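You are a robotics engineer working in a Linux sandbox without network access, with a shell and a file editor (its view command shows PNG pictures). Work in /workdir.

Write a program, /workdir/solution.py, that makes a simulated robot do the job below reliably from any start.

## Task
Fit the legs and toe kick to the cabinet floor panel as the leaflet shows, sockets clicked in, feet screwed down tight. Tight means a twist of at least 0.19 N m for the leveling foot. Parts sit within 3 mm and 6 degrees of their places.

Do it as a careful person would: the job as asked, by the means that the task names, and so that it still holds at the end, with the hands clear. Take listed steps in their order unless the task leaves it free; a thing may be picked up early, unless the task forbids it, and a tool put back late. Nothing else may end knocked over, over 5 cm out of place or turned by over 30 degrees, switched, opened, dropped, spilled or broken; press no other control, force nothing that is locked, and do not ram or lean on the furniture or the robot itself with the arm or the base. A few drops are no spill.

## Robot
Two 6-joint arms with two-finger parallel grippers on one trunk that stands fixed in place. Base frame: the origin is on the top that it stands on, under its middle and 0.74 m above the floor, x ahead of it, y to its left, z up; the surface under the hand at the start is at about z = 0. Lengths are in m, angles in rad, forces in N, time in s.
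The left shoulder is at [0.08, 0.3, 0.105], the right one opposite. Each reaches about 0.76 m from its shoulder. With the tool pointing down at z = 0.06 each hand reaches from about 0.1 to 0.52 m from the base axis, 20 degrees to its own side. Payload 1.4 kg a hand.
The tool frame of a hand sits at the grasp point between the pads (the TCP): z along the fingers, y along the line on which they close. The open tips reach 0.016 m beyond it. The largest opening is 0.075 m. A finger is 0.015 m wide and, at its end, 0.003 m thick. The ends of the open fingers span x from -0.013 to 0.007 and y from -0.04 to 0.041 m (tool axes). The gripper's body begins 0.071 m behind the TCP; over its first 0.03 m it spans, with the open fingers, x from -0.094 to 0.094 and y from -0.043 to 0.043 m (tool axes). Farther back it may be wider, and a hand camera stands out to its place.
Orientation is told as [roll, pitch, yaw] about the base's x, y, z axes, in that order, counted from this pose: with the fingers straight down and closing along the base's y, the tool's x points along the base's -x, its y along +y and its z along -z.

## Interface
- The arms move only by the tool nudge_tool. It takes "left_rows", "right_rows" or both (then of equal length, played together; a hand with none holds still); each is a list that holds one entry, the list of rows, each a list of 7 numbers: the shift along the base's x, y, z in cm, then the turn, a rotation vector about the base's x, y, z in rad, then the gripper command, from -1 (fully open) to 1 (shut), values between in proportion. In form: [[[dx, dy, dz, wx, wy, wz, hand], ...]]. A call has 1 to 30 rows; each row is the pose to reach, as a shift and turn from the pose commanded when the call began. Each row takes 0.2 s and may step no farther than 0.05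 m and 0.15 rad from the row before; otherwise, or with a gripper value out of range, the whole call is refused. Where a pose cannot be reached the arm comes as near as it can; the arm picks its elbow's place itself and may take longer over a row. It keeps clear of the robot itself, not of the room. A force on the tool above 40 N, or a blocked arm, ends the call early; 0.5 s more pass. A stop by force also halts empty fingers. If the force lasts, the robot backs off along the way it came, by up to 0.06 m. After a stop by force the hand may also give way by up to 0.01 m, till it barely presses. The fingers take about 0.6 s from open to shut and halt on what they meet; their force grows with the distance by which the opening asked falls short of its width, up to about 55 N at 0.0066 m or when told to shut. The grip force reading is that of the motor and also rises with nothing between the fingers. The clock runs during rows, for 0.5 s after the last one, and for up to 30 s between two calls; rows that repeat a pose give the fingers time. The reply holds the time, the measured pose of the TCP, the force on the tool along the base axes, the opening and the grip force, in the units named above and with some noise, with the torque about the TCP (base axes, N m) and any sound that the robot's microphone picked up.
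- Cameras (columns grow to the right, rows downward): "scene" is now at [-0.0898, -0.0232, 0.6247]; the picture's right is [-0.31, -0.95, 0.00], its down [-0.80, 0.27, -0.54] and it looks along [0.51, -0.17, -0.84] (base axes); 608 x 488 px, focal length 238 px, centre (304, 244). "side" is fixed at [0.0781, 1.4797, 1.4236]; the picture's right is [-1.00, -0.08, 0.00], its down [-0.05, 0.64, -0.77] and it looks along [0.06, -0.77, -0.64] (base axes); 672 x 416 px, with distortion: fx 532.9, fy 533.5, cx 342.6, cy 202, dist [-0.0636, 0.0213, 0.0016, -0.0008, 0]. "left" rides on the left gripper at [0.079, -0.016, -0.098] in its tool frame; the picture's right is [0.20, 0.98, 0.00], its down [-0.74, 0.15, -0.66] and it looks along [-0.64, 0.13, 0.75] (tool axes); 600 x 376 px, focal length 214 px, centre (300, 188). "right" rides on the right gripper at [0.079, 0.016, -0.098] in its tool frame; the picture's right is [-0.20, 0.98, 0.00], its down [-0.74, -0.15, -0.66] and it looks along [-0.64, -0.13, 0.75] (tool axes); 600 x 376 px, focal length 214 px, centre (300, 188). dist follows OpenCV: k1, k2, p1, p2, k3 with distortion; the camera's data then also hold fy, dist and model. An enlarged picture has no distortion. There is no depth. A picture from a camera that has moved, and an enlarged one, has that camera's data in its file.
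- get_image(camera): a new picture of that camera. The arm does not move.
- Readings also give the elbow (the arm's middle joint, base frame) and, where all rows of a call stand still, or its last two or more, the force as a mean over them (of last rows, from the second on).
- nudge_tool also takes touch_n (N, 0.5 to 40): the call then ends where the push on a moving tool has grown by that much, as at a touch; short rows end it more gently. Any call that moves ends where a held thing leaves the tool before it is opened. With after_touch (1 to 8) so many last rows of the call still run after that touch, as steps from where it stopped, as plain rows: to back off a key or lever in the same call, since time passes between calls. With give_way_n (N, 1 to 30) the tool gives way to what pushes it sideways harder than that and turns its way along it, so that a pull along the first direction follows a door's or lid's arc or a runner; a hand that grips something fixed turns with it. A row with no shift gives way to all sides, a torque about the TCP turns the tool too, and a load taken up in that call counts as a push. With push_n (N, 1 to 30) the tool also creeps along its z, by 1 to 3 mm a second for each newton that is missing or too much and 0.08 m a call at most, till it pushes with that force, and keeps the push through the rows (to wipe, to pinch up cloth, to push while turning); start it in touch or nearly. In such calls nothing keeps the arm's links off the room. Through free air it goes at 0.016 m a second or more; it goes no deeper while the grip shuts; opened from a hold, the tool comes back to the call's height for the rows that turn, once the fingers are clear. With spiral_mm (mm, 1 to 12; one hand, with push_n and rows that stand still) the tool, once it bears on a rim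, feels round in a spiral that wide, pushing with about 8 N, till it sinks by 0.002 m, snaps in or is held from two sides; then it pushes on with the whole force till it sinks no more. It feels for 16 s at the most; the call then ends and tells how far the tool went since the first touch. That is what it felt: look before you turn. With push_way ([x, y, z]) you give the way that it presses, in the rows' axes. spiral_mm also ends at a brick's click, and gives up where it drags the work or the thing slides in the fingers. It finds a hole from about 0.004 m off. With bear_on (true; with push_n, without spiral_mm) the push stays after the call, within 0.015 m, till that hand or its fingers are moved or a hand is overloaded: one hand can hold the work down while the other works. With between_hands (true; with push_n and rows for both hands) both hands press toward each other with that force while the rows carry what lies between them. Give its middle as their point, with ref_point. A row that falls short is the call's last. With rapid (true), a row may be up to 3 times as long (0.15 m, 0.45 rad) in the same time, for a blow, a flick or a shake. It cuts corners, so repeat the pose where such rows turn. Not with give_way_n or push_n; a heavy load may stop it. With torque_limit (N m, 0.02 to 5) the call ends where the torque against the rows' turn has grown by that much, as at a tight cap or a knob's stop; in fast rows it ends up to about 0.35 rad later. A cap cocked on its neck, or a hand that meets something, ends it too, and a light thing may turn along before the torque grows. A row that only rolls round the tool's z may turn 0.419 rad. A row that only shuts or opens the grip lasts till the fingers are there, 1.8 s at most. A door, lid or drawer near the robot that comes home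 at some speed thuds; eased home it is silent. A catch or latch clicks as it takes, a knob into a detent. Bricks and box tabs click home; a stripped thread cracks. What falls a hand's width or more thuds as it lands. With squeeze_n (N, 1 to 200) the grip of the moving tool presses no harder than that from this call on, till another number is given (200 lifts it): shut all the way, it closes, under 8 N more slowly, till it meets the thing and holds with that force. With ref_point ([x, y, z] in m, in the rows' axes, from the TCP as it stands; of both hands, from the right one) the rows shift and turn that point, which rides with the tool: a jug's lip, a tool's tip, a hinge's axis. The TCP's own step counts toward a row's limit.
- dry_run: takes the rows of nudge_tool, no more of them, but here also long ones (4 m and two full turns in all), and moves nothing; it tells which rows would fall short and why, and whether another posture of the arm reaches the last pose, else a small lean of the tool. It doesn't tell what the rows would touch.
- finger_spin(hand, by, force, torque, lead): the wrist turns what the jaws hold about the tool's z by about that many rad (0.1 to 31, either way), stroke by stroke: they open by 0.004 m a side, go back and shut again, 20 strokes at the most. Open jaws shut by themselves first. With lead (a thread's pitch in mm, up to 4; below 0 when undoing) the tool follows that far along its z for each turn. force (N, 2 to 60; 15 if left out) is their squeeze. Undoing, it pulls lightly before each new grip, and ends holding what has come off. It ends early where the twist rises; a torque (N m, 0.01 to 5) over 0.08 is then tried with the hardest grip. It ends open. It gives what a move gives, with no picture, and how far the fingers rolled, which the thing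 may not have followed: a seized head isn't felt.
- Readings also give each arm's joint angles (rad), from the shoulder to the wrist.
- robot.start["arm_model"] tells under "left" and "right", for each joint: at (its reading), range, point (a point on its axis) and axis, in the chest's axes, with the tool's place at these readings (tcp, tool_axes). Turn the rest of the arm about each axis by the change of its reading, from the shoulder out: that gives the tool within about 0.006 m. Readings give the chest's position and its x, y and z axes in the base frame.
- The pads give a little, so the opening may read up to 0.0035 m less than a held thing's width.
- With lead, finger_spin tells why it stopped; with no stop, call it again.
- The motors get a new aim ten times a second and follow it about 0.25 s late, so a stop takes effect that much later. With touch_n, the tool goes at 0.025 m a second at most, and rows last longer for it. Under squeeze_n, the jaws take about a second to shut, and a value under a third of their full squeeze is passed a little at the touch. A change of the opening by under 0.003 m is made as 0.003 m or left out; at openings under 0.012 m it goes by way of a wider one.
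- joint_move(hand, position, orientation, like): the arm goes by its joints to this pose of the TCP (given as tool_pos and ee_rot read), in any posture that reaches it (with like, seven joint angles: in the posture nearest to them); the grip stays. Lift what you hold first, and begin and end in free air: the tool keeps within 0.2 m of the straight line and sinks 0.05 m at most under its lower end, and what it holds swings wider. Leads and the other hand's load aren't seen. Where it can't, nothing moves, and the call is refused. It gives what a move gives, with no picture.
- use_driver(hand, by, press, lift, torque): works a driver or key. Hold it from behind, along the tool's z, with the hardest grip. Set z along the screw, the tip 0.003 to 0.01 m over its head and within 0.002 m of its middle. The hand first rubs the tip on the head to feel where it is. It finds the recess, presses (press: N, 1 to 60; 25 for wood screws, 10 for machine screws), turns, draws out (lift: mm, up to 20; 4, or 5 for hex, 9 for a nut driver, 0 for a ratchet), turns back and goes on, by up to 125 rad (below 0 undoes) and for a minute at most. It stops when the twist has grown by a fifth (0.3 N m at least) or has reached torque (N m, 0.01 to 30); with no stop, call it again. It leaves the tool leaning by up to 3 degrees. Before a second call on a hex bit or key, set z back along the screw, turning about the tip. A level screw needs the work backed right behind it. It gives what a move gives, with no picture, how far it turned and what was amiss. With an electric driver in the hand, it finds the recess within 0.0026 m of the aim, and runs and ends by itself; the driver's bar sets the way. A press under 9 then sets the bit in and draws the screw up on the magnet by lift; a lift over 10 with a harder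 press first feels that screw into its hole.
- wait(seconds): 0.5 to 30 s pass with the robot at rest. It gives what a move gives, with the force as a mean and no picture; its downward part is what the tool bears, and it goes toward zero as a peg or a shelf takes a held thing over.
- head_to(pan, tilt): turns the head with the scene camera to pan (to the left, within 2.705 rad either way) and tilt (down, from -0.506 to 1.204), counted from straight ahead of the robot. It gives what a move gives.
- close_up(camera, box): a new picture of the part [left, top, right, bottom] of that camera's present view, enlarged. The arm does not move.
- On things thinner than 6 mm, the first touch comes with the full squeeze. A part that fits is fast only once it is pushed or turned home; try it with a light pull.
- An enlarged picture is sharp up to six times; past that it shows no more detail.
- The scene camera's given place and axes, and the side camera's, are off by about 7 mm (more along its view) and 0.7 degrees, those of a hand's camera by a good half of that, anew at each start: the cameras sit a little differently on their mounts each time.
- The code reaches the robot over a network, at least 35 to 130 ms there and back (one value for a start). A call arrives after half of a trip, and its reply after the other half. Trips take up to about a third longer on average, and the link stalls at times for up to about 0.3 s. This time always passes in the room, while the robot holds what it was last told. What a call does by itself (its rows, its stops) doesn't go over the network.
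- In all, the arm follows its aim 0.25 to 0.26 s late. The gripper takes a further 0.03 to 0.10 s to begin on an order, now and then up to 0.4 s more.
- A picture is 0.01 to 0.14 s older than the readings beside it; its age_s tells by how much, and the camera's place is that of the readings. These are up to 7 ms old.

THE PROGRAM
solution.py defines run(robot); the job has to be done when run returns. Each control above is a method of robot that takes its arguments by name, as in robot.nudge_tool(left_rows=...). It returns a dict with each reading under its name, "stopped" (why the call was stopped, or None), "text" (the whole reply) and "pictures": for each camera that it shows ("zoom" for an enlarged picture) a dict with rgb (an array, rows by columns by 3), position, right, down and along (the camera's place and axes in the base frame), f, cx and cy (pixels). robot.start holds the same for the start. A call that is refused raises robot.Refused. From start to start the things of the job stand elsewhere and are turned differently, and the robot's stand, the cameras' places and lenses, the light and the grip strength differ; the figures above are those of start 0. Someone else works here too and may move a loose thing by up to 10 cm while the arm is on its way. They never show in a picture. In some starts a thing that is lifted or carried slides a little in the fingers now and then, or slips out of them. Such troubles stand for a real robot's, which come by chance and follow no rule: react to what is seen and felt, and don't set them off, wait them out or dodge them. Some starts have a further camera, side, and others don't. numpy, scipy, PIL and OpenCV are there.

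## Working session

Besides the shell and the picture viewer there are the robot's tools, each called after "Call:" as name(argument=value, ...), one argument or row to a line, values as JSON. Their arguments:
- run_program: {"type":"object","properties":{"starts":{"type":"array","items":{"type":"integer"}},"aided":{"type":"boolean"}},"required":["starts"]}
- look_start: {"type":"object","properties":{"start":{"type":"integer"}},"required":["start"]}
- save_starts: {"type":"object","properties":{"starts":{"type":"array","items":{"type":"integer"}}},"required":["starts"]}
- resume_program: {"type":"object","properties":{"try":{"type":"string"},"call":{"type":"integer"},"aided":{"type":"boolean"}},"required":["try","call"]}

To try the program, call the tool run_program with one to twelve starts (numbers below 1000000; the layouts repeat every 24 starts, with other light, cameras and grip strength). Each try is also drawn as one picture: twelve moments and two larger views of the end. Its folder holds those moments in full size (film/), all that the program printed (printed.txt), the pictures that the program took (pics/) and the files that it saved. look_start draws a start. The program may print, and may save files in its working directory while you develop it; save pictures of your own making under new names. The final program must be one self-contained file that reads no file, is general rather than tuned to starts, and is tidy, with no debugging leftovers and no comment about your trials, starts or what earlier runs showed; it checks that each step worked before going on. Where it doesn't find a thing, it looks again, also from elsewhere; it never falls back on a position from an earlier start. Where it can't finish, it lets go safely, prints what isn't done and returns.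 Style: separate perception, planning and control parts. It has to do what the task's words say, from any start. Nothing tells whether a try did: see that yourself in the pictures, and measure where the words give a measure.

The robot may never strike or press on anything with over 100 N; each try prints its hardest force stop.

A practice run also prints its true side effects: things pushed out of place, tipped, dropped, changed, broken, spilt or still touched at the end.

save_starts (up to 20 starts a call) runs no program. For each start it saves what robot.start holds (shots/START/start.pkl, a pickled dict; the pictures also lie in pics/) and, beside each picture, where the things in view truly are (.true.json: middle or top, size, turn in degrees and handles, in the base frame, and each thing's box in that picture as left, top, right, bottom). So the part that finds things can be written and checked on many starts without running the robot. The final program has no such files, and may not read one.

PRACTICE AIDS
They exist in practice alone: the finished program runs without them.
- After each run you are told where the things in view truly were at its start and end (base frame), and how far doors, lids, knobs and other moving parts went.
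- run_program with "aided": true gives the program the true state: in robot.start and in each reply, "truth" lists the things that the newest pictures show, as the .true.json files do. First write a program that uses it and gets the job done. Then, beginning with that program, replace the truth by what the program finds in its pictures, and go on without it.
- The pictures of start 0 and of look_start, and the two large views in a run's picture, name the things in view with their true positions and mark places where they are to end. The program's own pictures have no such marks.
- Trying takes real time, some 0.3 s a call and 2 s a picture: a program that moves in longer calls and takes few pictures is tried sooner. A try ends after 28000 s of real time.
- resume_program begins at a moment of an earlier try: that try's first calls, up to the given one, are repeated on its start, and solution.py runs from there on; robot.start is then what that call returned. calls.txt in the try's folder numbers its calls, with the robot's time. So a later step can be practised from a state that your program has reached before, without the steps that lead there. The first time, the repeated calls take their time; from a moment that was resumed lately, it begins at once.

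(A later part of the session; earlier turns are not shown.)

Call:
run_program(
  starts=[203,227,186,187,188,189,190,191,192,193,194,195],
)

```text
start 203: the program ran to its end; ended at 1356 s after 755 calls; force stops 0; side effects: none; picture: runs/073_start203/film.png
truly, at the start (base frame, m): leg post middle [0.21, -0.225, 0.057], turned -90.0 degrees; leg post middle [0.28, -0.225, 0.057], turned -90.0 degrees; leg post middle [0.35, -0.225, 0.057], turned -90.0 degrees; leg post middle [0.42, -0.225, 0.057], turned -90.0 degrees; kick board clip middle [0.356, 0.35, 0.015], turned -95.0 degrees; kick board clip middle [0.39, 0.475, 0.015], turned -87.0 degrees; toe kick board middle [0.365, 0.28, 0.042], turned 0.0 degrees; leg socket middle [0.183, 0.339, 0.019], turned -100.0 degrees; leveling foot middle [0.13, -0.222, 0.02], turned -91.0 degrees; leg socket middle [0.196, 0.488, 0.019], turned -44.0 degrees; leveling foot middle [0.206, -0.321, 0.02], turned -100.0 degrees; leg socket middle [0.27, 0.369, 0.019], turned -83.0 degrees; leveling foot middle [0.412, -0.33, 0.02], turned -113.0 degrees; leg socket middle [0.294, 0.469, 0.019], turned -59.0 degrees; leveling foot middle [0.257, -0.436, 0.02], turned -94.0 degrees; cabinet floor panel middle [0.3, 0.03, 0.009], turned -90.0 degrees
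truly, at the end (base frame, m): leg post middle [0.355, 0.165, 0.075], turned -28.0 degrees; leg post middle [0.224, -0.105, 0.075], turned -29.0 degrees; leg post middle [0.354, -0.105, 0.075], turned -87.0 degrees; leg post middle [0.225, 0.164, 0.075], turned 23.0 degrees; kick board clip middle [0.369, -0.105, 0.038], turned -90.0 degrees; kick board clip middle [0.37, 0.165, 0.038], turned -90.0 degrees; toe kick board middle [0.4, 0.03, 0.062], turned -90.0 degrees; leg socket middle [0.224, -0.105, 0.027], turned -149.0 degrees; leveling foot middle [0.158, -0.306, 0.02], turned -94.0 degrees; leg socket middle [0.225, 0.165, 0.027], turned -95.0 degrees; leveling foot middle [0.225, 0.164, 0.125], turned -79.0 degrees; leg socket middle [0.355, 0.165, 0.027], turned -151.0 degrees; leveling foot middle [0.355, -0.105, 0.124], turned -81.0 degrees; leg socket middle [0.354, -0.105, 0.027], turned 149.0 degrees; leveling foot middle [0.355, 0.165, 0.124], turned -63.0 degrees; screw box middle [0.358, -0.691, 0.238], turned -86.0 degrees
Setback: the toe kick board doesn't sit in its place
Setback: the leveling foot is not where it was
Setback: no hand can do this with the leveling foot
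Setback: no hand can do this with the leveling foot
Setback: no hand can do this with the leveling foot
Setback: no hand can do this with the leveling foot
Setback: no hand can do this with the leveling foot
Setback: no hand can do this with the leveling foot
Setback: no hand can do this with the leveling foot
Setback: no hand can do this with the leveling foot
Setback: no hand can do this with the leveling foot
Not fitted: leveling foot

start 227: the program ran to its end; ended at 1372 s after 813 calls; force stops 0; side effects: none; picture: runs/073_start227/film.png
truly, at the start (base frame, m): leg post middle [0.21, -0.225, 0.057], turned -90.0 degrees; leg post middle [0.28, -0.225, 0.057], turned -90.0 degrees; leg post middle [0.35, -0.225, 0.057], turned -90.0 degrees; leg post middle [0.42, -0.225, 0.057], turned -90.0 degrees; kick board clip middle [0.356, 0.35, 0.015], turned -95.0 degrees; kick board clip middle [0.39, 0.475, 0.015], turned -87.0 degrees; toe kick board middle [0.365, 0.28, 0.042], turned 0.0 degrees; leg socket middle [0.183, 0.339, 0.019], turned -100.0 degrees; leveling foot middle [0.13, -0.222, 0.02], turned -91.0 degrees; leg socket middle [0.196, 0.488, 0.019], turned -44.0 degrees; leveling foot middle [0.206, -0.321, 0.02], turned -100.0 degrees; leg socket middle [0.27, 0.369, 0.019], turned -83.0 degrees; leveling foot middle [0.412, -0.33, 0.02], turned -113.0 degrees; leg socket middle [0.294, 0.469, 0.019], turned -59.0 degrees; leveling foot middle [0.257, -0.436, 0.02], turned -94.0 degrees; cabinet floor panel middle [0.3, 0.03, 0.009], turned -90.0 degrees
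truly, at the end (base frame, m): leg post middle [0.355, 0.165, 0.075], turned -26.0 degrees; leg post middle [0.225, -0.106, 0.075], turned -31.0 degrees; leg post middle [0.355, -0.105, 0.075], turned -87.0 degrees; leg post middle [0.225, 0.165, 0.075], turned 28.0 degrees; kick board clip middle [0.37, -0.106, 0.038], turned -90.0 degrees; kick board clip middle [0.37, 0.165, 0.038], turned -90.0 degrees; toe kick board middle [0.4, 0.03, 0.062], turned -90.0 degrees; leg socket middle [0.225, -0.105, 0.027], turned 89.0 degrees; leveling foot middle [0.225, -0.106, 0.124], turned 7.0 degrees; leg socket middle [0.225, 0.165, 0.027], turned -92.0 degrees; leveling foot middle [0.225, 0.165, 0.124], turned 27.0 degrees; leg socket middle [0.355, -0.105, 0.027], turned -90.0 degrees; leveling foot middle [0.355, -0.105, 0.124], turned -78.0 degrees; leg socket middle [0.355, 0.165, 0.027], turned -150.0 degrees; leveling foot middle [0.355, 0.165, 0.124], turned -56.0 degrees; screw box middle [0.358, -0.691, 0.238], turned -86.0 degrees
All parts are fitted and the feet are tight.

start 186: the program ran to its end; ended at 1377 s after 856 calls; force stops 0; side effects: none; picture: runs/073_start186/film.png
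truly, at the start (base frame, m): leg post middle [0.16, -0.475, 0.057], turned -90.0 degrees; leg post middle [0.23, -0.475, 0.057], turned -90.0 degrees; leg post middle [0.3, -0.475, 0.057], turned -90.0 degrees; leg post middle [0.37, -0.475, 0.057], turned -90.0 degrees; kick board clip middle [0.358, 0.113, 0.015], turned -115.0 degrees; kick board clip middle [0.411, 0.21, 0.015], turned -103.0 degrees; toe kick board middle [0.315, 0.03, 0.042], turned 0.0 degrees; leg socket middle [0.147, 0.112, 0.019], turned -76.0 degrees; leveling foot middle [0.103, -0.56, 0.02], turned -127.0 degrees; leg socket middle [0.053, 0.12, 0.019], turned -115.0 degrees; leveling foot middle [0.147, -0.65, 0.02], turned -85.0 degrees; leg socket middle [0.248, 0.111, 0.019], turned -66.0 degrees; leveling foot middle [0.344, -0.592, 0.02], turned -68.0 degrees; leg socket middle [0.243, 0.192, 0.019], turned -82.0 degrees; leveling foot middle [0.221, -0.677, 0.02], turned -84.0 degrees; cabinet base leaflet middle [0.551, -0.255, 0.133], turned -95.0 degrees
truly, at the end (base frame, m): leg post middle [0.175, -0.355, 0.075], turned -93.0 degrees; leg post middle [0.306, -0.085, 0.075], turned -27.0 degrees; leg post middle [0.175, -0.085, 0.075], turned 26.0 degrees; leg post middle [0.305, -0.355, 0.075], turned -86.0 degrees; kick board clip middle [0.32, -0.355, 0.038], turned -90.0 degrees; kick board clip middle [0.32, -0.085, 0.038], turned -90.0 degrees; toe kick board middle [0.35, -0.221, 0.062], turned 90.0 degrees; leg socket middle [0.306, -0.085, 0.027], turned -91.0 degrees; leveling foot middle [0.305, -0.355, 0.124], turned -124.0 degrees; leg socket middle [0.305, -0.355, 0.027], turned -30.0 degrees; leveling foot middle [0.175, -0.085, 0.124], turned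 -5.0 degrees; leg socket middle [0.175, -0.355, 0.027], turned 150.0 degrees; leveling foot middle [0.306, -0.085, 0.124], turned 28.0 degrees; leg socket middle [0.175, -0.085, 0.027], turned -151.0 degrees; leveling foot middle [0.175, -0.355, 0.124], turned -34.0 degrees; cabinet floor panel middle [0.25, -0.22, 0.009], turned -90.0 degrees
All parts are fitted and the feet are tight.

start 187: the program ran to its end; ended at 1400 s after 863 calls; force stops 0; side effects: none; picture: runs/073_start187/film.png
truly, at the start (base frame, m): leg post middle [0.21, -0.425, 0.057], turned -90.0 degrees; leg post middle [0.28, -0.425, 0.057], turned -90.0 degrees; leg post middle [0.35, -0.425, 0.057], turned -90.0 degrees; leg post middle [0.42, -0.425, 0.057], turned -90.0 degrees; kick board clip middle [0.383, 0.165, 0.015], turned -85.0 degrees; kick board clip middle [0.512, 0.181, 0.015], turned -62.0 degrees; toe kick board middle [0.365, 0.08, 0.042], turned 0.0 degrees; leg socket middle [0.113, 0.142, 0.019], turned -79.0 degrees; leveling foot middle [0.129, -0.51, 0.02], turned -110.0 degrees; leg socket middle [0.159, 0.227, 0.019], turned -53.0 degrees; leveling foot middle [0.17, -0.633, 0.02], turned -88.0 degrees; leg socket middle [0.292, 0.165, 0.019], turned -68.0 degrees; leveling foot middle [0.321, -0.508, 0.02], turned -81.0 degrees; leg socket middle [0.256, 0.298, 0.019], turned -45.0 degrees; leveling foot middle [0.245, -0.632, 0.02], turned -96.0 degrees; screw box middle [0.358, -0.891, 0.238], turned -86.0 degrees
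truly, at the end (base frame, m): leg post middle [0.225, -0.305, 0.075], turned -32.0 degrees; leg post middle [0.224, -0.035, 0.075], turned -34.0 degrees; leg post middle [0.355, -0.305, 0.075], turned -86.0 degrees; leg post middle [0.355, -0.035, 0.075], turned -27.0 degrees; kick board clip middle [0.369, -0.035, 0.038], turned -90.0 degrees; kick board clip middle [0.37, -0.305, 0.038], turned -90.0 degrees; toe kick board middle [0.4, -0.171, 0.062], turned 90.0 degrees; leg socket middle [0.355, -0.305, 0.027], turned 90.0 degrees; leveling foot middle [0.225, -0.306, 0.124], turned 28.0 degrees; leg socket middle [0.225, -0.306, 0.027], turned -33.0 degrees; leveling foot middle [0.224, -0.035, 0.124], turned -33.0 degrees; leg socket middle [0.224, -0.035, 0.027], turned -90.0 degrees; leveling foot middle [0.355, -0.035, 0.124], turned 32.0 degrees; leg socket middle [0.354, -0.035, 0.027], turned -151.0 degrees; leveling foot middle [0.355, -0.305, 0.124], turned -99.0 degrees; cabinet floor panel middle [0.3, -0.17, 0.009], turned -90.0 degrees
All parts are fitted and the feet are tight.

start 188: the program ran to its end; ended at 1507 s after 961 calls; force stops 0; side effects: none; picture: runs/073_start188/film.png
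truly, at the start (base frame, m): leg post middle [0.16, -0.475, 0.057], turned -90.0 degrees; leg post middle [0.23, -0.475, 0.057], turned -90.0 degrees; leg post middle [0.3, -0.475, 0.057], turned -90.0 degrees; leg post middle [0.37, -0.475, 0.057], turned -90.0 degrees; kick board clip middle [0.37, 0.11, 0.015], turned -72.0 degrees; kick board clip middle [0.4, 0.235, 0.015], turned -104.0 degrees; toe kick board middle [0.315, 0.03, 0.042], turned 0.0 degrees; leg socket middle [0.032, 0.094, 0.019], turned -111.0 degrees; leveling foot middle [0.125, -0.563, 0.02], turned -98.0 degrees; leg socket middle [0.15, 0.24, 0.019], turned -77.0 degrees; leveling foot middle [0.041, -0.634, 0.02], turned -103.0 degrees; leg socket middle [0.236, 0.106, 0.019], turned -74.0 degrees; leveling foot middle [0.348, -0.583, 0.02], turned -77.0 degrees; leg socket middle [0.147, 0.126, 0.019], turned -48.0 degrees; leveling foot middle [0.233, -0.651, 0.02], turned -33.0 degrees; cabinet base leaflet middle [0.57, -0.233, 0.133], turned -92.0 degrees
truly, at the end (base frame, m): leg post middle [0.175, -0.355, 0.075], turned -36.0 degrees; leg post middle [0.174, -0.085, 0.075], turned 28.0 degrees; leg post middle [0.305, -0.354, 0.075], turned -87.0 degrees; leg post middle [0.304, -0.084, 0.075], turned -27.0 degrees; kick board clip middle [0.319, -0.084, 0.038], turned -90.0 degrees; kick board clip middle [0.32, -0.354, 0.038], turned -90.0 degrees; toe kick board middle [0.35, -0.219, 0.062], turned 90.0 degrees; leg socket middle [0.174, -0.085, 0.027], turned -150.0 degrees; leveling foot middle [0.174, -0.085, 0.124], turned 23.0 degrees; leg socket middle [0.175, -0.355, 0.027], turned 27.0 degrees; leveling foot middle [0.175, -0.355, 0.124], turned 31.0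 degrees; leg socket middle [0.305, -0.354, 0.027], turned -150.0 degrees; leveling foot middle [0.304, -0.084, 0.124], turned -2.0 degrees; leg socket middle [0.304, -0.084, 0.027], turned -91.0 degrees; leveling foot middle [0.305, -0.354, 0.124], turned 43.0 degrees; cabinet floor panel middle [0.249, -0.22, 0.009], turned -90.0 degrees
Setback: the leaflet can't be found
All parts are fitted and the feet are tight.

start 189: the program ran to its end; ended at 1367 s after 853 calls; force stops 0; side effects: none; picture: runs/073_start189/film.png
truly, at the start (base frame, m): leg post middle [0.21, -0.425, 0.057], turned -90.0 degrees; leg post middle [0.28, -0.425, 0.057], turned -90.0 degrees; leg post middle [0.35, -0.425, 0.057], turned -90.0 degrees; leg post middle [0.42, -0.425, 0.057], turned -90.0 degrees; kick board clip middle [0.385, 0.166, 0.015], turned -123.0 degrees; kick board clip middle [0.386, 0.273, 0.015], turned -110.0 degrees; toe kick board middle [0.365, 0.08, 0.042], turned 0.0 degrees; leg socket middle [0.124, 0.049, 0.019], turned -74.0 degrees; leveling foot middle [0.121, -0.454, 0.02], turned -79.0 degrees; leg socket middle [0.174, 0.184, 0.019], turned -100.0 degrees; leveling foot middle [0.098, -0.595, 0.02], turned -83.0 degrees; leg socket middle [0.288, 0.16, 0.019], turned -79.0 degrees; leveling foot middle [0.389, -0.535, 0.02], turned -53.0 degrees; leg socket middle [0.289, 0.272, 0.019], turned -29.0 degrees; leveling foot middle [0.223, -0.539, 0.02], turned -43.0 degrees; screw box middle [0.358, -0.891, 0.238], turned -86.0 degrees
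truly, at the end (base frame, m): leg post middle [0.225, -0.304, 0.075], turned -94.0 degrees; leg post middle [0.225, -0.034, 0.075], turned -32.0 degrees; leg post middle [0.355, -0.305, 0.075], turned -87.0 degrees; leg post middle [0.355, -0.034, 0.075], turned -29.0 degrees; kick board clip middle [0.369, -0.305, 0.038], turned -90.0 degrees; kick board clip middle [0.37, -0.034, 0.038], turned -90.0 degrees; toe kick board middle [0.4, -0.171, 0.062], turned 90.0 degrees; leg socket middle [0.224, -0.304, 0.027], turned 149.0 degrees; leveling foot middle [0.225, -0.304, 0.124], turned -58.0 degrees; leg socket middle [0.355, -0.035, 0.027], turned -151.0 degrees; leveling foot middle [0.225, -0.034, 0.124], turned -15.0 degrees; leg socket middle [0.355, -0.305, 0.027], turned 149.0 degrees; leveling foot middle [0.355, -0.034, 0.124], turned 49.0 degrees; leg socket middle [0.225, -0.034, 0.027], turned -32.0 degrees; leveling foot middle [0.355, -0.305, 0.124], turned -58.0 degrees; cabinet floor panel middle [0.3, -0.169, 0.009], turned -90.0 degrees
All parts are fitted and the feet are tight.

start 190: the program ran to its end; ended at 1544 s after 925 calls; force stops 0; side effects: none; picture: runs/073_start190/film.png
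truly, at the start (base frame, m): leg post middle [0.21, -0.425, 0.057], turned -90.0 degrees; leg post middle [0.28, -0.425, 0.057], turned -90.0 degrees; leg post middle [0.35, -0.425, 0.057], turned -90.0 degrees; leg post middle [0.42, -0.425, 0.057], turned -90.0 degrees; kick board clip middle [0.443, 0.16, 0.015], turned -68.0 degrees; kick board clip middle [0.402, 0.253, 0.015], turned -117.0 degrees; toe kick board middle [0.365, 0.08, 0.042], turned 0.0 degrees; leg socket middle [0.099, 0.079, 0.019], turned -68.0 degrees; leveling foot middle [0.141, -0.493, 0.02], turned -99.0 degrees; leg socket middle [0.158, 0.208, 0.019], turned -102.0 degrees; leveling foot middle [0.188, -0.616, 0.02], turned -72.0 degrees; leg socket middle [0.294, 0.158, 0.019], turned -85.0 degrees; leveling foot middle [0.292, -0.508, 0.02], turned -77.0 degrees; leg socket middle [0.264, 0.241, 0.019], turned -58.0 degrees; leveling foot middle [0.389, -0.548, 0.02], turned -57.0 degrees; screw box middle [0.359, -0.89, 0.298], turned -88.0 degrees
truly, at the end (base frame, m): leg post middle [0.225, -0.305, 0.075], turned -33.0 degrees; leg post middle [0.224, -0.035, 0.075], turned -32.0 degrees; leg post middle [0.354, -0.305, 0.075], turned -86.0 degrees; leg post middle [0.354, -0.035, 0.075], turned -27.0 degrees; kick board clip middle [0.369, -0.305, 0.038], turned -90.0 degrees; kick board clip middle [0.369, -0.035, 0.038], turned -90.0 degrees; toe kick board middle [0.399, -0.17, 0.062], turned 90.0 degrees; leg socket middle [0.354, -0.305, 0.027], turned -30.0 degrees; leveling foot middle [0.225, -0.305, 0.124], turned 28.0 degrees; leg socket middle [0.224, -0.305, 0.027], turned -33.0 degrees; leveling foot middle [0.224, -0.035, 0.124], turned -23.0 degrees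; leg socket middle [0.224, -0.035, 0.027], turned -90.0 degrees; leveling foot middle [0.354, -0.035, 0.124], turned 76.0 degrees; leg socket middle [0.354, -0.035, 0.027], turned -91.0 degrees; leveling foot middle [0.355, -0.305, 0.124], turned -79.0 degrees; cabinet floor panel middle [0.299, -0.17, 0.009], turned -90.0 degrees
Setback: the toe kick board doesn't sit in its place
All parts are fitted and the feet are tight.

start 191: the program ran to its end; ended at 1400 s after 860 calls; force stops 0; side effects: none; picture: runs/073_start191/film.png
truly, at the start (base frame, m): leg post middle [0.21, -0.425, 0.057], turned -90.0 degrees; leg post middle [0.28, -0.425, 0.057], turned -90.0 degrees; leg post middle [0.35, -0.425, 0.057], turned -90.0 degrees; leg post middle [0.42, -0.425, 0.057], turned -90.0 degrees; kick board clip middle [0.483, 0.17, 0.015], turned -86.0 degrees; kick board clip middle [0.516, 0.259, 0.015], turned -86.0 degrees; toe kick board middle [0.365, 0.08, 0.042], turned 0.0 degrees; leg socket middle [0.19, 0.174, 0.019], turned -99.0 degrees; leveling foot middle [0.084, -0.509, 0.02], turned -65.0 degrees; leg socket middle [0.088, 0.123, 0.019], turned -64.0 degrees; leveling foot middle [0.146, -0.627, 0.02], turned -45.0 degrees; leg socket middle [0.293, 0.159, 0.019], turned -74.0 degrees; leveling foot middle [0.248, -0.512, 0.02], turned -76.0 degrees; leg socket middle [0.271, 0.275, 0.019], turned -89.0 degrees; leveling foot middle [0.352, -0.536, 0.02], turned -41.0 degrees; screw box middle [0.358, -0.891, 0.238], turned -86.0 degrees
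truly, at the end (base frame, m): leg post middle [0.225, -0.305, 0.075], turned -95.0 degrees; leg post middle [0.225, -0.035, 0.075], turned 26.0 degrees; leg post middle [0.355, -0.305, 0.075], turned -88.0 degrees; leg post middle [0.355, -0.035, 0.075], turned -28.0 degrees; kick board clip middle [0.369, -0.035, 0.038], turned -89.0 degrees; kick board clip middle [0.37, -0.305, 0.038], turned -89.0 degrees; toe kick board middle [0.4, -0.171, 0.062], turned 90.0 degrees; leg socket middle [0.355, -0.035, 0.027], turned -152.0 degrees; leveling foot middle [0.225, -0.306, 0.124], turned 72.0 degrees; leg socket middle [0.225, -0.305, 0.027], turned -31.0 degrees; leveling foot middle [0.225, -0.036, 0.124], turned 22.0 degrees; leg socket middle [0.355, -0.305, 0.027], turned -152.0 degrees; leveling foot middle [0.355, -0.035, 0.124], turned 41.0 degrees; leg socket middle [0.224, -0.035, 0.027], turned -93.0 degrees; leveling foot middle [0.355, -0.305, 0.124], turned -65.0 degrees; cabinet floor panel middle [0.3, -0.17, 0.009], turned -90.0 degrees
Setback: the leg socket is not where it was
All parts are fitted and the feet are tight.

start 192: the program ran to its end; ended at 1433 s after 875 calls; force stops 0; side effects: none; picture: runs/073_start192/film.png
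truly, at the start (base frame, m): leg post middle [0.21, -0.425, 0.057], turned -90.0 degrees; leg post middle [0.28, -0.425, 0.057], turned -90.0 degrees; leg post middle [0.35, -0.425, 0.057], turned -90.0 degrees; leg post middle [0.42, -0.425, 0.057], turned -90.0 degrees; kick board clip middle [0.378, 0.135, 0.015], turned -83.0 degrees; kick board clip middle [0.415, 0.277, 0.015], turned -80.0 degrees; toe kick board middle [0.365, 0.08, 0.042], turned 0.0 degrees; leg socket middle [0.184, 0.14, 0.019], turned -96.0 degrees; leveling foot middle [0.099, -0.442, 0.02], turned -119.0 degrees; leg socket middle [0.146, 0.218, 0.019], turned -83.0 degrees; leveling foot middle [0.138, -0.596, 0.02], turned -50.0 degrees; leg socket middle [0.268, 0.155, 0.019], turned -68.0 degrees; leveling foot middle [0.275, -0.509, 0.02], turned -80.0 degrees; leg socket middle [0.248, 0.296, 0.019], turned -22.0 degrees; leveling foot middle [0.387, -0.517, 0.02], turned -59.0 degrees; screw box middle [0.358, -0.891, 0.238], turned -86.0 degrees
truly, at the end (base frame, m): leg post middle [0.225, -0.305, 0.075], turned -92.0 degrees; leg post middle [0.225, -0.035, 0.075], turned -34.0 degrees; leg post middle [0.355, -0.305, 0.075], turned -86.0 degrees; leg post middle [0.355, -0.035, 0.075], turned -27.0 degrees; kick board clip middle [0.37, -0.304, 0.038], turned -90.0 degrees; kick board clip middle [0.369, -0.035, 0.038], turned -90.0 degrees; toe kick board middle [0.4, -0.17, 0.062], turned 90.0 degrees; leg socket middle [0.355, -0.305, 0.027], turned 150.0 degrees; leveling foot middle [0.225, -0.305, 0.124], turned -103.0 degrees; leg socket middle [0.225, -0.305, 0.027], turned -151.0 degrees; leveling foot middle [0.225, -0.035, 0.124], turned 18.0 degrees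; leg socket middle [0.224, -0.035, 0.027], turned -93.0 degrees; leveling foot middle [0.355, -0.305, 0.124], turned -12.0 degrees; leg socket middle [0.354, -0.035, 0.027], turned -150.0 degrees; leveling foot middle [0.355, -0.035, 0.124], turned 36.0 degrees; cabinet floor panel middle [0.3, -0.17, 0.009], turned -90.0 degrees
All parts are fitted and the feet are tight.

start 193: the program ran to its end; ended at 1493 s after 853 calls; force stops 0; side effects: none; picture: runs/073_start193/film.png
truly, at the start (base frame, m): leg post middle [0.21, -0.425, 0.057], turned -90.0 degrees; leg post middle [0.28, -0.425, 0.057], turned -90.0 degrees; leg post middle [0.35, -0.425, 0.057], turned -90.0 degrees; leg post middle [0.42, -0.425, 0.057], turned -90.0 degrees; kick board clip middle [0.399, 0.171, 0.015], turned -74.0 degrees; kick board clip middle [0.392, 0.279, 0.015], turned -89.0 degrees; toe kick board middle [0.365, 0.08, 0.042], turned 0.0 degrees; leg socket middle [0.149, 0.159, 0.019], turned -90.0 degrees; leveling foot middle [0.113, -0.508, 0.02], turned -76.0 degrees; leg socket middle [0.195, 0.249, 0.019], turned -96.0 degrees; leveling foot middle [0.109, -0.594, 0.02], turned -56.0 degrees; leg socket middle [0.285, 0.158, 0.019], turned -79.0 degrees; leveling foot middle [0.378, -0.549, 0.02], turned -77.0 degrees; leg socket middle [0.289, 0.273, 0.019], turned -31.0 degrees; leveling foot middle [0.264, -0.51, 0.02], turned -72.0 degrees; screw box middle [0.358, -0.891, 0.238], turned -86.0 degrees
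truly, at the end (base frame, m): leg post middle [0.225, -0.305, 0.075], turned -31.0 degrees; leg post middle [0.225, -0.035, 0.075], turned -32.0 degrees; leg post middle [0.355, -0.035, 0.075], turned -29.0 degrees; leg post middle [0.355, -0.305, 0.075], turned -87.0 degrees; kick board clip middle [0.37, -0.305, 0.038], turned -90.0 degrees; kick board clip middle [0.37, -0.035, 0.038], turned -90.0 degrees; toe kick board middle [0.4, -0.17, 0.062], turned 90.0 degrees; leg socket middle [0.225, -0.305, 0.027], turned -152.0 degrees; leveling foot middle [0.225, -0.305, 0.124], turned 58.0 degrees; leg socket middle [0.225, -0.035, 0.027], turned 149.0 degrees; leveling foot middle [0.225, -0.035, 0.124], turned 43.0 degrees; leg socket middle [0.355, -0.305, 0.027], turned 149.0 degrees; leveling foot middle [0.356, -0.035, 0.124], turned 31.0 degrees; leg socket middle [0.355, -0.035, 0.027], turned -91.0 degrees; leveling foot middle [0.355, -0.305, 0.124], turned 32.0 degrees; cabinet floor panel middle [0.3, -0.17, 0.009], turned -90.0 degrees
All parts are fitted and the feet are tight.

start 194: the program ran to its end; ended at 1591 s after 978 calls; force stops 0; side effects: none; picture: runs/073_start194/film.png
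truly, at the start (base frame, m): leg post middle [0.16, -0.475, 0.057], turned -90.0 degrees; leg post middle [0.23, -0.475, 0.057], turned -90.0 degrees; leg post middle [0.3, -0.475, 0.057], turned -90.0 degrees; leg post middle [0.37, -0.475, 0.057], turned -90.0 degrees; kick board clip middle [0.434, 0.118, 0.015], turned -74.0 degrees; toe kick board middle [0.315, 0.03, 0.042], turned 0.0 degrees; leveling foot middle [0.045, -0.485, 0.02], turned -121.0 degrees; leveling foot middle [0.152, -0.672, 0.02], turned -84.0 degrees; leveling foot middle [0.363, -0.554, 0.02], turned -78.0 degrees; leveling foot middle [0.195, -0.59, 0.02], turned -73.0 degrees; cabinet base leaflet middle [0.557, -0.327, 0.133], turned -92.0 degrees; cabinet floor panel middle [0.25, -0.22, 0.009], turned -90.0 degrees
truly, at the end (base frame, m): leg post middle [0.175, -0.355, 0.076], turned -118.0 degrees; leg post middle [0.305, -0.354, 0.075], turned -88.0 degrees; leg post middle [0.305, -0.084, 0.075], turned -26.0 degrees; kick board clip middle [0.32, -0.084, 0.038], turned -90.0 degrees; kick board clip middle [0.32, -0.355, 0.038], turned -90.0 degrees; toe kick board middle [0.35, -0.219, 0.062], turned 90.0 degrees; leg socket middle [0.305, -0.354, 0.027], turned 88.0 degrees; leveling foot middle [0.175, -0.356, 0.125], turned -57.0 degrees; leg socket middle [0.305, -0.084, 0.027], turned -90.0 degrees; leveling foot middle [0.305, -0.354, 0.124], turned -91.0 degrees; cabinet floor panel middle [0.25, -0.219, 0.009], turned -90.0 degrees; cabinet base leaflet middle [0.557, -0.327, 0.133], turned -92.0 degrees
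Setback: the leaflet can't be found
Setback: the leg socket is not where it was
All parts are fitted and the feet are tight.

start 195: the program ran to its end; ended at 1452 s after 896 calls; force stops 0; side effects: none; picture: runs/073_start195/film.png
truly, at the start (base frame, m): leg post middle [0.21, -0.425, 0.057], turned -90.0 degrees; leg post middle [0.28, -0.425, 0.057], turned -90.0 degrees; leg post middle [0.35, -0.425, 0.057], turned -90.0 degrees; leg post middle [0.42, -0.425, 0.057], turned -90.0 degrees; kick board clip middle [0.383, 0.155, 0.015], turned -98.0 degrees; kick board clip middle [0.486, 0.231, 0.015], turned -94.0 degrees; toe kick board middle [0.365, 0.08, 0.042], turned 0.0 degrees; leg socket middle [0.122, 0.125, 0.019], turned -91.0 degrees; leveling foot middle [0.106, -0.465, 0.02], turned -71.0 degrees; leg socket middle [0.135, 0.214, 0.019], turned -70.0 degrees; leveling foot middle [0.192, -0.537, 0.02], turned -100.0 degrees; leg socket middle [0.263, 0.159, 0.019], turned -62.0 degrees; leveling foot middle [0.298, -0.516, 0.02], turned -79.0 degrees; leg socket middle [0.291, 0.249, 0.019], turned -32.0 degrees; leveling foot middle [0.29, -0.605, 0.02], turned -83.0 degrees; screw box middle [0.358, -0.891, 0.238], turned -86.0 degrees
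truly, at the end (base frame, m): leg post middle [0.225, -0.305, 0.075], turned -100.0 degrees; leg post middle [0.225, -0.035, 0.075], turned -30.0 degrees; leg post middle [0.355, -0.305, 0.075], turned -89.0 degrees; leg post middle [0.355, -0.035, 0.075], turned -29.0 degrees; kick board clip middle [0.37, -0.305, 0.038], turned -90.0 degrees; kick board clip middle [0.37, -0.035, 0.038], turned -89.0 degrees; toe kick board middle [0.4, -0.169, 0.062], turned 90.0 degrees; leg socket middle [0.355, -0.035, 0.027], turned -151.0 degrees; leveling foot middle [0.225, -0.304, 0.124], turned -49.0 degrees; leg socket middle [0.225, -0.035, 0.027], turned 89.0 degrees; leveling foot middle [0.225, -0.035, 0.124], turned -49.0 degrees; leg socket middle [0.225, -0.305, 0.027], turned 143.0 degrees; leveling foot middle [0.355, -0.305, 0.124], turned -28.0 degrees; leg socket middle [0.355, -0.305, 0.027], turned -151.0 degrees; leveling foot middle [0.355, -0.035, 0.124], turned 62.0 degrees; cabinet floor panel middle [0.3, -0.17, 0.009], turned -90.0 degrees
Setback: the toe kick board can't be found
Setback: the leg socket is not where it was
All parts are fitted and the feet are tight.
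```

```bash
cd /workdir; grep -E "CARRY|FITTED|SETB|FOUND|FORGET|REFUSED|checkpoint" runs/073_start203/out.txt | tail -42 | cut -c1-170 | head -24; cat src/60_planning.py
```

```text
[411 932s] FITTED toe kick board [-0.39 -0.27 -0.98 -0.85 49.91 -0.53] 
[411 932s] checkpoint 411 []
[411 933s] CARRY right leveling foot [ 0.25 -0.44 -0.  ] [0.36 0.16 0.11] True 4.687559226431638 [ 10.47 -39.07  28.76]
[441 1006s] FITTED leveling foot [ 0.06 -0.   -0.31 -8.96  5.79 -0.08] 
[510 1217s] checkpoint 510 []
[510 1217s] CARRY right leveling foot [ 0.41 -0.34 -0.  ] [ 0.36 -0.11  0.11] True 2.153088959390489 [  1.75 -19.95   9.9 ]
[539 1283s] FITTED leveling foot [-0.02 -0.19 -0.15 -3.09 12.33 -0.85] 
[601 1476s] checkpoint 601 []
[604 1477s] CARRY right leveling foot [ 0.2  -0.32 -0.  ] [0.23 0.16 0.11] True 3.536477706255717 [ 10.47 -28.76  39.07]
[636 1551s] FITTED leveling foot [-0.16  0.08  0.03 -3.66  8.63  0.  ] 
[637 1552s] REFUSED left [0.23 0.17 0.14] [ 0.6  -0.51  2.18  1.02  1.49 -0.09]
[718 1779s] checkpoint 718 []
[721 1781s] CARRY right leveling foot [ 0.13 -0.22  0.  ] [ 0.3  -0.38  0.  ] False 10.58625712309922 [ 0. 30.  0.]
[727 1787s] SETBACK the leveling foot is not where it was 
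[728 1788s] checkpoint 728 []
[732 1797s]     FOUND leveling foot q 0.58 n 78 s 0.1 d 0.35 [ 157 -308    0] True 
[732 1797s] SETBACK no hand can do this with the leveling foot 
[732 1797s] checkpoint 732 []
[734 1801s]     FOUND leveling foot q 0.77 n 86 s 19.6 d 0.44 [ 155 -305    0] True 
[734 1802s] SETBACK no hand can do this with the leveling foot 
[734 1802s] checkpoint 734 []
[736 1806s]     FOUND leveling foot q 0.53 n 74 s 0.3 d 0.36 [ 155 -307    0] True 
[736 1806s] SETBACK no hand can do this with the leveling foot 
[736 1806s] checkpoint 736 []


# ======================================================================================
# Planning: free space, paths and viewpoints
# ======================================================================================

FAR = 0.05
TRAVEL_MARGIN = 0.018
SLIDE = 0.018  # how far a load may slide down in the fingers unnoticed
JOINT_WEIGHTS = np.array([1.0, 1.0, 1.0, 0.5, 0.5, 0.3])
WRIST = 9


def remoteness(postures, others):
    """How far each posture is from the nearest of the others."""
    return np.min(length((postures[:, None] - np.reshape(others, (-1, 6))) * JOINT_WEIGHTS), axis=1, initial=np.inf)


def link_spheres(joints):
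    """Spheres along the upper arm, the forearm and, from the index WRIST on, the wrist."""
    spans = [(1, 2, (0.15, 0.4, 0.7, 1.0), 0.04), (2, 3, (0.2, 0.4, 0.6, 0.8, 1.0), 0.04), (3, 4, (0.5, 1.0), 0.04)]
    centres = [(1 - t) * joints[..., a, :] + t * joints[..., b, :] for a, b, ts, _ in spans for t in ts]
    return np.stack(centres, axis=-2), np.array([radius for _, _, ts, radius in spans for _ in ts])


def arm_spheres(arm, postures, on_tool):
    tools, joints = arm.frames(postures)
    centres, radii = link_spheres(joints)
    return np.concatenate([centres, apply(tools, on_tool[:, :3])], axis=-2), np.r_[radii, on_tool[:, 3]]


class Space:
    """The room that one arm has, with its fingers this far apart and perhaps with a load in them."""

    def __init__(self, scene, hand, opening, load=None, but=(), extra=(), alone=False, slide=0.0):
        self.arm, self.on_tool, self.refusals = scene.arms[hand], hand_spheres(opening), scene.refusals[hand]
        if load:
            skin = load.shape.skin()
            skin = apply(load.pose.value, np.vstack([skin, skin[skin[:, 2] < 0.015] - slide * Z]))
            self.on_tool = np.vstack([self.on_tool, np.c_[skin, np.zeros(len(skin))]])
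        self.bodies = [(shape, pose()) for shape in (TABLE, SURROUNDINGS, MAST)] + list(extra)
        self.bodies += scene.bodies(but=[load, *but])
        self.bases = [arm.base.value for arm in scene.arms.values()]
        other = next(arm for arm in scene.arms.values() if arm is not self.arm)
        self.other = None if alone else arm_spheres(other, other.angles, hand_spheres(other.opening)[-24:])

    def clearances(self, postures):
        """For each posture, the gap to each body, counted up to FAR."""
        centres, radii = arm_spheres(self.arm, postures, self.on_tool)
        gaps = [self.gap(shape, frame, centres[:, 1:], radii[1:]) for shape, frame in self.bodies]
        gaps.append(self.own_gap(centres, radii))
        if self.other:
            gaps.append(self.sphere_gap(centres, radii, self.other[0][None], self.other[1] + 0.01))
        return np.minimum(np.transpose(gaps), FAR)

    def own_gap(self, centres, radii):
        """The gap from the hand to the arms' bases and to its upper arm."""
        gaps = [self.gap(ARM_BASE, frame, centres[:, WRIST:], radii[WRIST:]) for frame in self.bases]
        gaps.append(self.sphere_gap(centres[:, WRIST + 2:], radii[WRIST + 2:], centres[:, :3], radii[:3]))
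        return np.min(gaps, axis=0)

    @staticmethod
    def gap(shape, frame, centres, radii):
        near = length(centres - apply(frame, shape.middle)) < shape.radius + radii + FAR
        gaps = np.full(near.shape, FAR + radii.max())
        if near.any():
            gaps[near] = shape.distance(apply(inverse(frame), centres[near]))
        return (gaps - radii).min(axis=1)

    @staticmethod
    def sphere_gap(centres, radii, others, other_radii):
        gaps = [length(centres - others[:, k:k + 1]) - radii - radius for k, radius in enumerate(other_radii)]
        return np.min(gaps, axis=(0, 2))

    def path(self, goal, random):
        """Postures that lead from the present one to the goal, by straight moves of the joints."""
        ends = np.array([self.arm.angles, goal])
        end_gaps, end_tools = self.clearances(ends), self.arm.frames(ends)[0]

        def free(postures, margin):
            away = length(self.arm.frames(postures)[0][:, None, :3, 3] - end_tools[:, :3, 3])
            needed = np.minimum(margin, (end_gaps - 1.5 * MM + 0.15 * away[..., None]).min(axis=1))
            return np.all(self.clearances(postures) >= needed, axis=1)

        def free_between(a, b, margin):
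            return free(np.linspace(a, b, 3 + int(length((b - a) * JOINT_WEIGHTS) / 0.03)), margin).all()

        if free_between(*ends, TRAVEL_MARGIN):
            return [goal]
        for margin, count in ((TRAVEL_MARGIN, 400), (TRAVEL_MARGIN, 1500), (0.6 * TRAVEL_MARGIN, 3000)):
            nodes = self.detours(ends, count, random)
            nodes = np.vstack([ends, nodes[free(nodes, margin + 3 * MM)][:250]])
            route = shortest_route(nodes, lambda a, b: free_between(a, b, margin))
            if route:
                return route
        raise Setback("no free path")

    def detours(self, ends, count, random):
        """Reachable postures scattered round the straight way, mostly above it."""
        between = ends[0] + np.clip(random.uniform(-0.2, 1.2, (count, 1)), 0, 1) * (ends[1] - ends[0])
        tools = self.arm.frames(between)[0]
        scatter = random.normal(size=(count, 6)) * (0.07, 0.07, 0.05, 0.2, 0.2, 0.5) + (0, 0, 0.05, 0, 0, 0)
        scatter *= random.uniform(0.3, 1.3, (count, 1))
        postures = self.arm.postures(pose(rot(scatter[:, 3:]) @ tools[:, :3, :3], tools[:, :3, 3] + scatter[:, :3]))
        return postures[(self.arm.chain.slack(postures) > 0.08) & (remoteness(postures, self.refusals) > 0.2)]


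def shortest_route(nodes, is_free):
    """A chain of short links from the first node to the second, with its corners cut where they can be.

    Only the links that it would use are tested; nodes whose links turn out blocked are shunned ever more.
    """
    costs = length((nodes[:, None] - nodes) * JOINT_WEIGHTS) ** 2.5 + 0.02
    link_is_free = functools.cache(lambda a, b: is_free(nodes[a], nodes[b]))
    for _ in range(400):
        before = dijkstra(costs, indices=0, return_predecessors=True)[1]
        if before[1] < 0:
            break
        route = [1]
        while route[0]:
            route.insert(0, before[route[0]])
        blocked = [link for link in zip(route, route[1:]) if not link_is_free(*link)]
        for link in blocked:
            costs[link] = costs[link[::-1]] = np.inf
            costs[:, link] *= 1.3
        if not blocked:
            kept = [0]
            while kept[-1] != 1:
                kept.append(next(node for node in route[::-1] if link_is_free(kept[-1], node)))
            return list(nodes[kept[1:]])
    return None


def tool_over(arm, bearing, reach, height, tilt=0.0, roll=0.0):
    """Tool poses in polar terms about the arm's base; the tilt leans the fingers outward."""
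    place = pose(rot(-np.multiply.outer(tilt, Y)), np.multiply.outer(reach, X) + np.multiply.outer(height, Z))
    return arm.stand @ spin(bearing) @ place @ spin(roll) @ pose(TOOL_DOWN)


def viewpoints(scene, hand):
    """Free postures high over the table, not leaning far back, drawn at random; and the camera's poses there."""
    arm = scene.arms[hand]
    draws = scene.random.uniform((-1.9, 0.12, 0.15, -0.1, -1.7), (1.9, 0.33, 0.26, 0.7, 1.7), (900, 5))
    postures = arm.postures(tool_over(arm, *draws.T))
    postures = postures[(arm.chain.slack(postures) > 0.1) & (postures[:, 1] > -0.5)]
    postures = postures[remoteness(postures, scene.refusals[hand]) > 0.2]
    gaps = Space(scene, hand, MAX_OPENING, extra=[(UNSEEN, pose())], alone=not scene.board.held).clearances(postures)
    postures = postures[(gaps.min(axis=1) > TRAVEL_MARGIN) & (gaps[:, -1] > 0.04 * scene.board.held)]
    return postures, arm.frames(postures)[0] @ arm.mount.value


def in_plain_view(picture, points):
    """Which of these points, in the camera's frame, lie well inside the picture and away from the fingers."""
    columns, rows = np.moveaxis(picture.pixels(points) / picture.size, -1, 0)
    return picture.shows(points, 25) & ((rows < 0.42) | (abs(columns - 0.5) > 0.3) & (rows < 0.7))


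def viewpoints_on_cells(scene, hand, picture, wanted):
    """Postures from which the hand's camera shows much of the wanted cells, each with its worth."""
    arm, (postures, cameras) = scene.arms[hand], viewpoints(scene, hand)
    points = apply(inverse(cameras), CELLS + 0.025 * Z)
    steep = length(CELLS[:, :2] - cameras[:, None, :2, 3]) < 1.5 * cameras[:, None, 2, 3]
    sharp = np.clip((0.5 - length(points)) / 0.12, 0, 1)
    novelty = np.clip(remoteness(postures, scene.viewpoints[hand]), 0.1, 0.6)
    effort = (1 + 0.15 * remoteness(postures, arm.angles)) / novelty
    likely = np.argsort(-((in_plain_view(picture, points) * steep * sharp) @ wanted) / effort)[:12]
    return [((scene.cells_in_sight(arm, cameras[k], picture) > 0.9) * sharp[k] @ wanted / effort[k], hand, postures[k])
            for k in likely]


def viewpoints_on_end(scene, hand, picture, end):
    """Postures from which the hand's camera shows this end of the board from the side, each with its worth.

    A fitted post in the same picture adds to it, since it ties the picture to the panel.
    """
    def worth(k):
        shown = EdgeFit(picture, None, scene.blockers(arm, cameras[k], scene.board)).unblocked(points[k])
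        legs = [len(EdgeFit(picture, POST.probe, scene.blockers(arm, cameras[k], post))
                    .edges(inverse(cameras[k]) @ post.frame, most=90)) for post in posts]
        return worths[k] * shown.mean() ** 2 * (25 + max(legs, default=0))

    arm, (postures, cameras) = scene.arms[hand], viewpoints(scene, hand)
    upright = apply(end, np.linspace(BOARD_END.high, BOARD_END.high * (1, 1, 0.2), 8))
    posts = [post for post in scene.all(POST) if post.fitted and length(post.frame[:3, 3] - upright[-1]) < 0.12]
    points, sights = apply(inverse(cameras), upright), upright.mean(axis=0) - cameras[:, :3, 3]
    worths = in_plain_view(picture, points).all(axis=1) * np.sqrt(abs(sights @ end[:3, 0])) / length(sights) ** 2
    worths *= length(np.cross(sights, end[:3, 1])) / length(sights) / (1 + 0.1 * remoteness(postures, arm.angles))
    return [(worth(k), hand, postures[k]) for k in np.argsort(-worths)[:20] if worths[k]]
```

View /workdir/runs/073_start203/film.png

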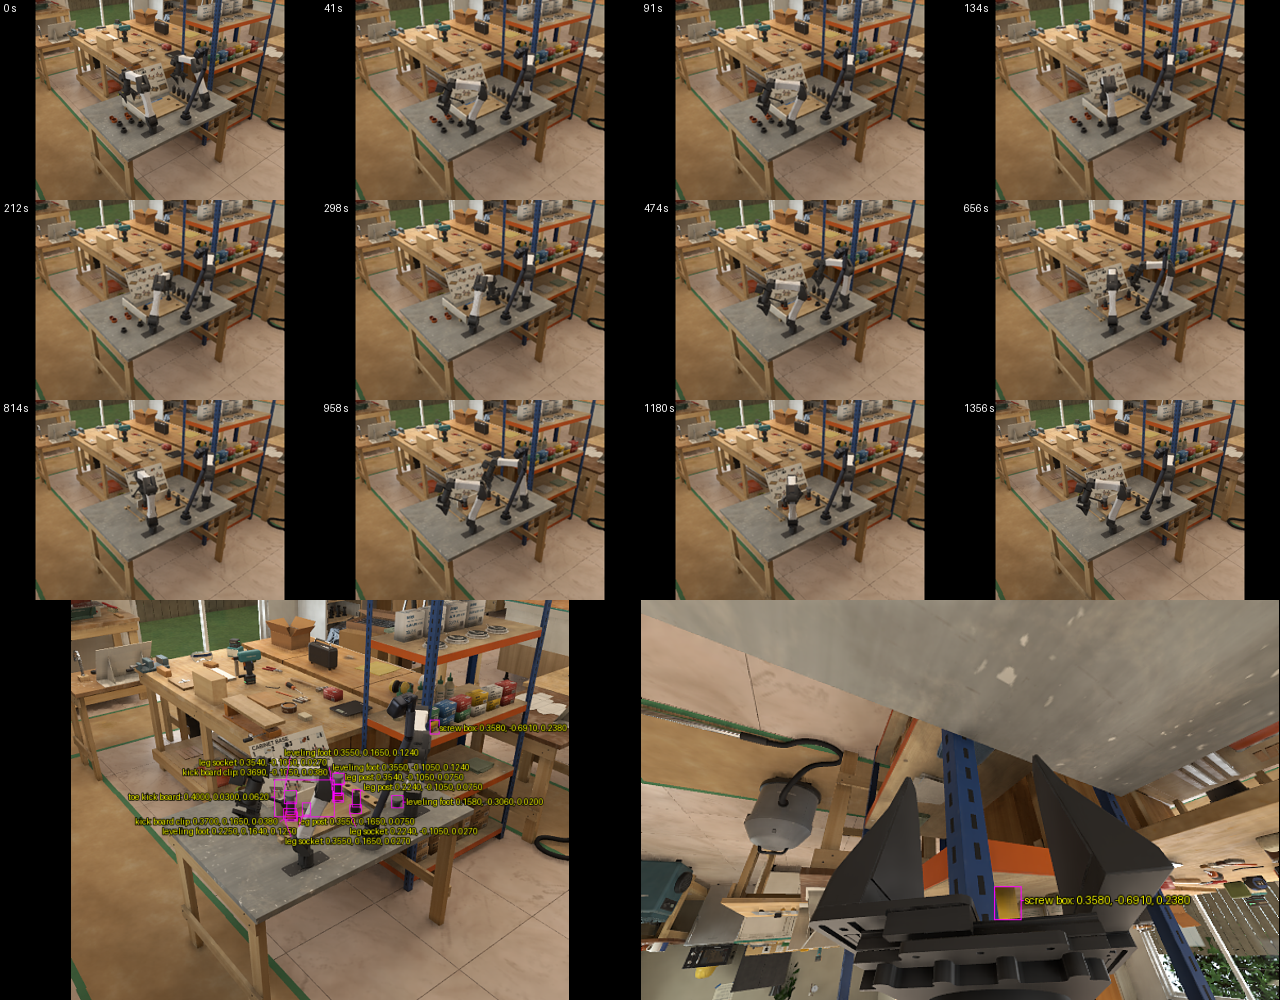

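```bash
cd /workdir/dev; cat ck.py; cat ../src/30_kinematics.py | sed -n 1,79p
```

```text
# offline access to a checkpoint:  from ck import *; job=ck('035_start9',268)
import sys,glob,json,pickle,os,builtins,__main__
from ld import *
exec(''.join(open(f).read() for f in sorted(glob.glob('/workdir/src/*.py'))+['/workdir/dev/hooks.py']))
def ck(run,n):
    cwd=os.getcwd(); os.chdir('/tmp')
    class R: Refused=KeyboardInterrupt
    job,more=restore(R(),run,n); os.chdir(cwd); DEVS.out=sys.stdout; return job
def why(space,tools,rise):
    flat=tools.reshape(-1,4,4); P=space.arm.postures(raised(flat,np.array([[0],[.5],[1]])*rise))
    sl=space.arm.chain.slack(P); g=space.clearances(P.reshape(-1,6)).reshape(3,len(flat),-1)
    return P,sl,g
class Done(BaseException): pass
def replay(run,n,upto,draw=None,patch=None):
    """runs the job from checkpoint n on the logged replies"""
    L={e[0]:e for e in load(run,False) if n<e[0]<=upto}
    class R:
        Refused=KeyboardInterrupt
        def __getattr__(s,k):
            def f(**kw):
                while DEVS.n in L and L[DEVS.n][1]!=k and k in('get_image','close_up'): 
                    e=L[DEVS.n]; [a.take(e[3]) for a in job.arms.values() if e[1]=='nudge_tool']; DEVS.n+=1
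                if DEVS.n not in L: raise Done
                if L[DEVS.n][1]!=k:
                    DEVS.n-=1; j=max(i for i in L if i<=DEVS.n and L[i][1]=='nudge_tool'); return L[j][3] if k!='dry_run' else {'text':''}
                d=dict(L[DEVS.n][3]); d['pictures']={c:dict(p,rgb=cv2.imdecode(p['rgb'],1)) for c,p in d['pictures'].items()}; return d
            return f
    os.chdir('/tmp'); job,more=restore(R(),run,n); DEVS.out=sys.stdout; DEVS.draw=draw
    try:
        for seat in job.seats:
            if not seat.done: job.persist(lambda: job.complete(seat))
    except Done: pass
    return job
def overlay(view,shape,frame,thing=None,scale=2,crop=True):
    fit=view.fit(shape,thing); e=fit.edges(frame,10**4); px=view.picture.pixels(apply(frame,e[:,:3])); ag=view.picture.agreement(frame[None],e,1.0)[0]
    im=cv2.resize((255*(view.picture.rgb/255)**.55).astype(np.uint8),None,fx=scale,fy=scale,interpolation=cv2.INTER_CUBIC)
    for p,a in zip(px,ag): cv2.circle(im,tuple(np.round(((p+.5)*scale-.5)*16).astype(int)),20,(0,255,0) if a>.4 else (255,0,0),-1,cv2.LINE_AA,4)
    if crop and len(px):
        lo=np.maximum((px.min(0)-20)*scale,0).astype(int); hi=((px.max(0)+20)*scale).astype(int); im=im[lo[1]:hi[1],lo[0]:hi[0]]
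    return im


# ======================================================================================
# Kinematics
# ======================================================================================

class Chain:
    """The six joints of one arm: a turning base, three parallel hinges, a wrist swing and a roll."""

    JOINTS = [0, 1, 3, 4, 5, 6]
    LEVEL = np.array([0, 0, np.pi / 2, 0, np.pi / 2, 0])
    MASSES = np.array([1.3, 0.9, 0.3, 0.35, 0.7])

    def __init__(self, model, chest):
        self.limits = np.array(model["range"])[self.JOINTS]
        self.start = self.zero = np.array(model["at"])[self.JOINTS]
        self.points = np.array(model["point"])[self.JOINTS] + chest
        self.axes = np.array(model["axis"])[self.JOINTS]
        self.axes /= length(self.axes)[:, None]
        self.tool = pose(nearest_rotation(np.transpose(model["tool_axes"])), np.add(model["tcp"], chest))
        tool, axes, points = self.frames(self.LEVEL)
        self.zero, self.points, self.axes = self.LEVEL, points, np.round(axes)
        self.tool = pose(np.round(tool[:3, :3]), tool[:3, 3])
        self.base = points[0, :2]
        self.wrist = np.array([points[4, 0], self.base[1], points[5, 2]])

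    def frames(self, angles):
        """The tool's pose and each joint's axis and place, for one posture or a stack of them."""
        angles = np.asarray(angles, float)
        turn, place = np.eye(3), np.zeros(angles.shape[:-1] + (3,))
        axes, points = [], []
        for i, (axis, point) in enumerate(zip(self.axes, self.points)):
            axes.append(np.broadcast_to(turn @ axis, place.shape))
            points.append(turn @ point + place)
            cross = np.cross(np.eye(3), axis)
            angle = (angles[..., i] - self.zero[i])[..., None, None]
            turn = turn @ (np.eye(3) + np.sin(angle) * cross + (1 - np.cos(angle)) * (cross @ cross))
            place = points[-1] - turn @ point
        return pose(turn, place) @ self.tool, np.stack(axes, axis=-2), np.stack(points, axis=-2)

    def forward(self, angles):
        return self.frames(angles)[0]

    def weight_torques(self, angles):
        tool, axes, points = self.frames(angles)
        centres = [(points[..., 1, :] + points[..., 2, :]) / 2, (points[..., 2, :] + points[..., 3, :]) / 2,
                   points[..., 3, :], points[..., 4, :], tool[..., :3, 3] - 0.11 * tool[..., :3, 2]]
        torques = np.zeros(np.shape(angles))
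        for link, (centre, mass) in enumerate(zip(centres, self.MASSES), start=1):
            levers = centre[..., None, :] - points[..., :link + 1, :]
            torques[..., :link + 1] += (np.cross(levers, -9.8 * mass * Z) * axes[..., :link + 1, :]).sum(axis=-1)
        return torques

    def backward(self, tool):
        """Joint angles for tool poses, elbow up; an elbow angle of zero where the arm is too short."""
        hand = tool @ inverse(self.tool)
        wrist = hand[..., :3, :3] @ self.wrist + hand[..., :3, 3]
        out = wrist[..., :2] - self.base
        bearing = np.arctan2(out[..., 1], out[..., 0])
        local = spin(-bearing)[..., :3, :3] @ hand[..., :3, :3]
        pitch = np.arctan2(-local[..., 2, 0], local[..., 0, 0])
        swing = np.arcsin(np.clip(local[..., 1, 0], -1, 1))
        roll = np.arctan2(-local[..., 1, 2], local[..., 1, 1])
        plane = self.points[:, 0] - self.base[0] + 1j * self.points[:, 2]
        upper, fore = plane[2] - plane[1], plane[3] - plane[2]
        span = length(out) + 1j * wrist[..., 2] - (self.wrist[0] - self.points[3, 0]) * np.exp(-1j * pitch) - plane[1]
        bend = np.arccos(np.clip((abs(span) ** 2 - abs(upper) ** 2 - abs(fore) ** 2) / (2 * abs(upper * fore)), -1, 1))
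        shoulder = np.angle(upper * (abs(upper) + abs(fore) * np.exp(-1j * bend)) / span)
        elbow = bend - np.angle(upper / fore)
        turns = [bearing * self.axes[0, 2], shoulder, elbow, wrapped(pitch - shoulder - elbow),
                 swing * self.axes[4, 2], roll * self.axes[5, 0]]
        angles = np.stack(turns, axis=-1) + self.zero
        angles[..., 2] *= bend > 0
        return angles

    def slack(self, angles):
        """How far the posture is from the nearest joint stop or from a stretched elbow."""
        room = np.minimum(angles - self.limits[:, 0], self.limits[:, 1] - angles).min(axis=-1)
        return np.minimum(room, angles[..., 2] - 0.55)
```

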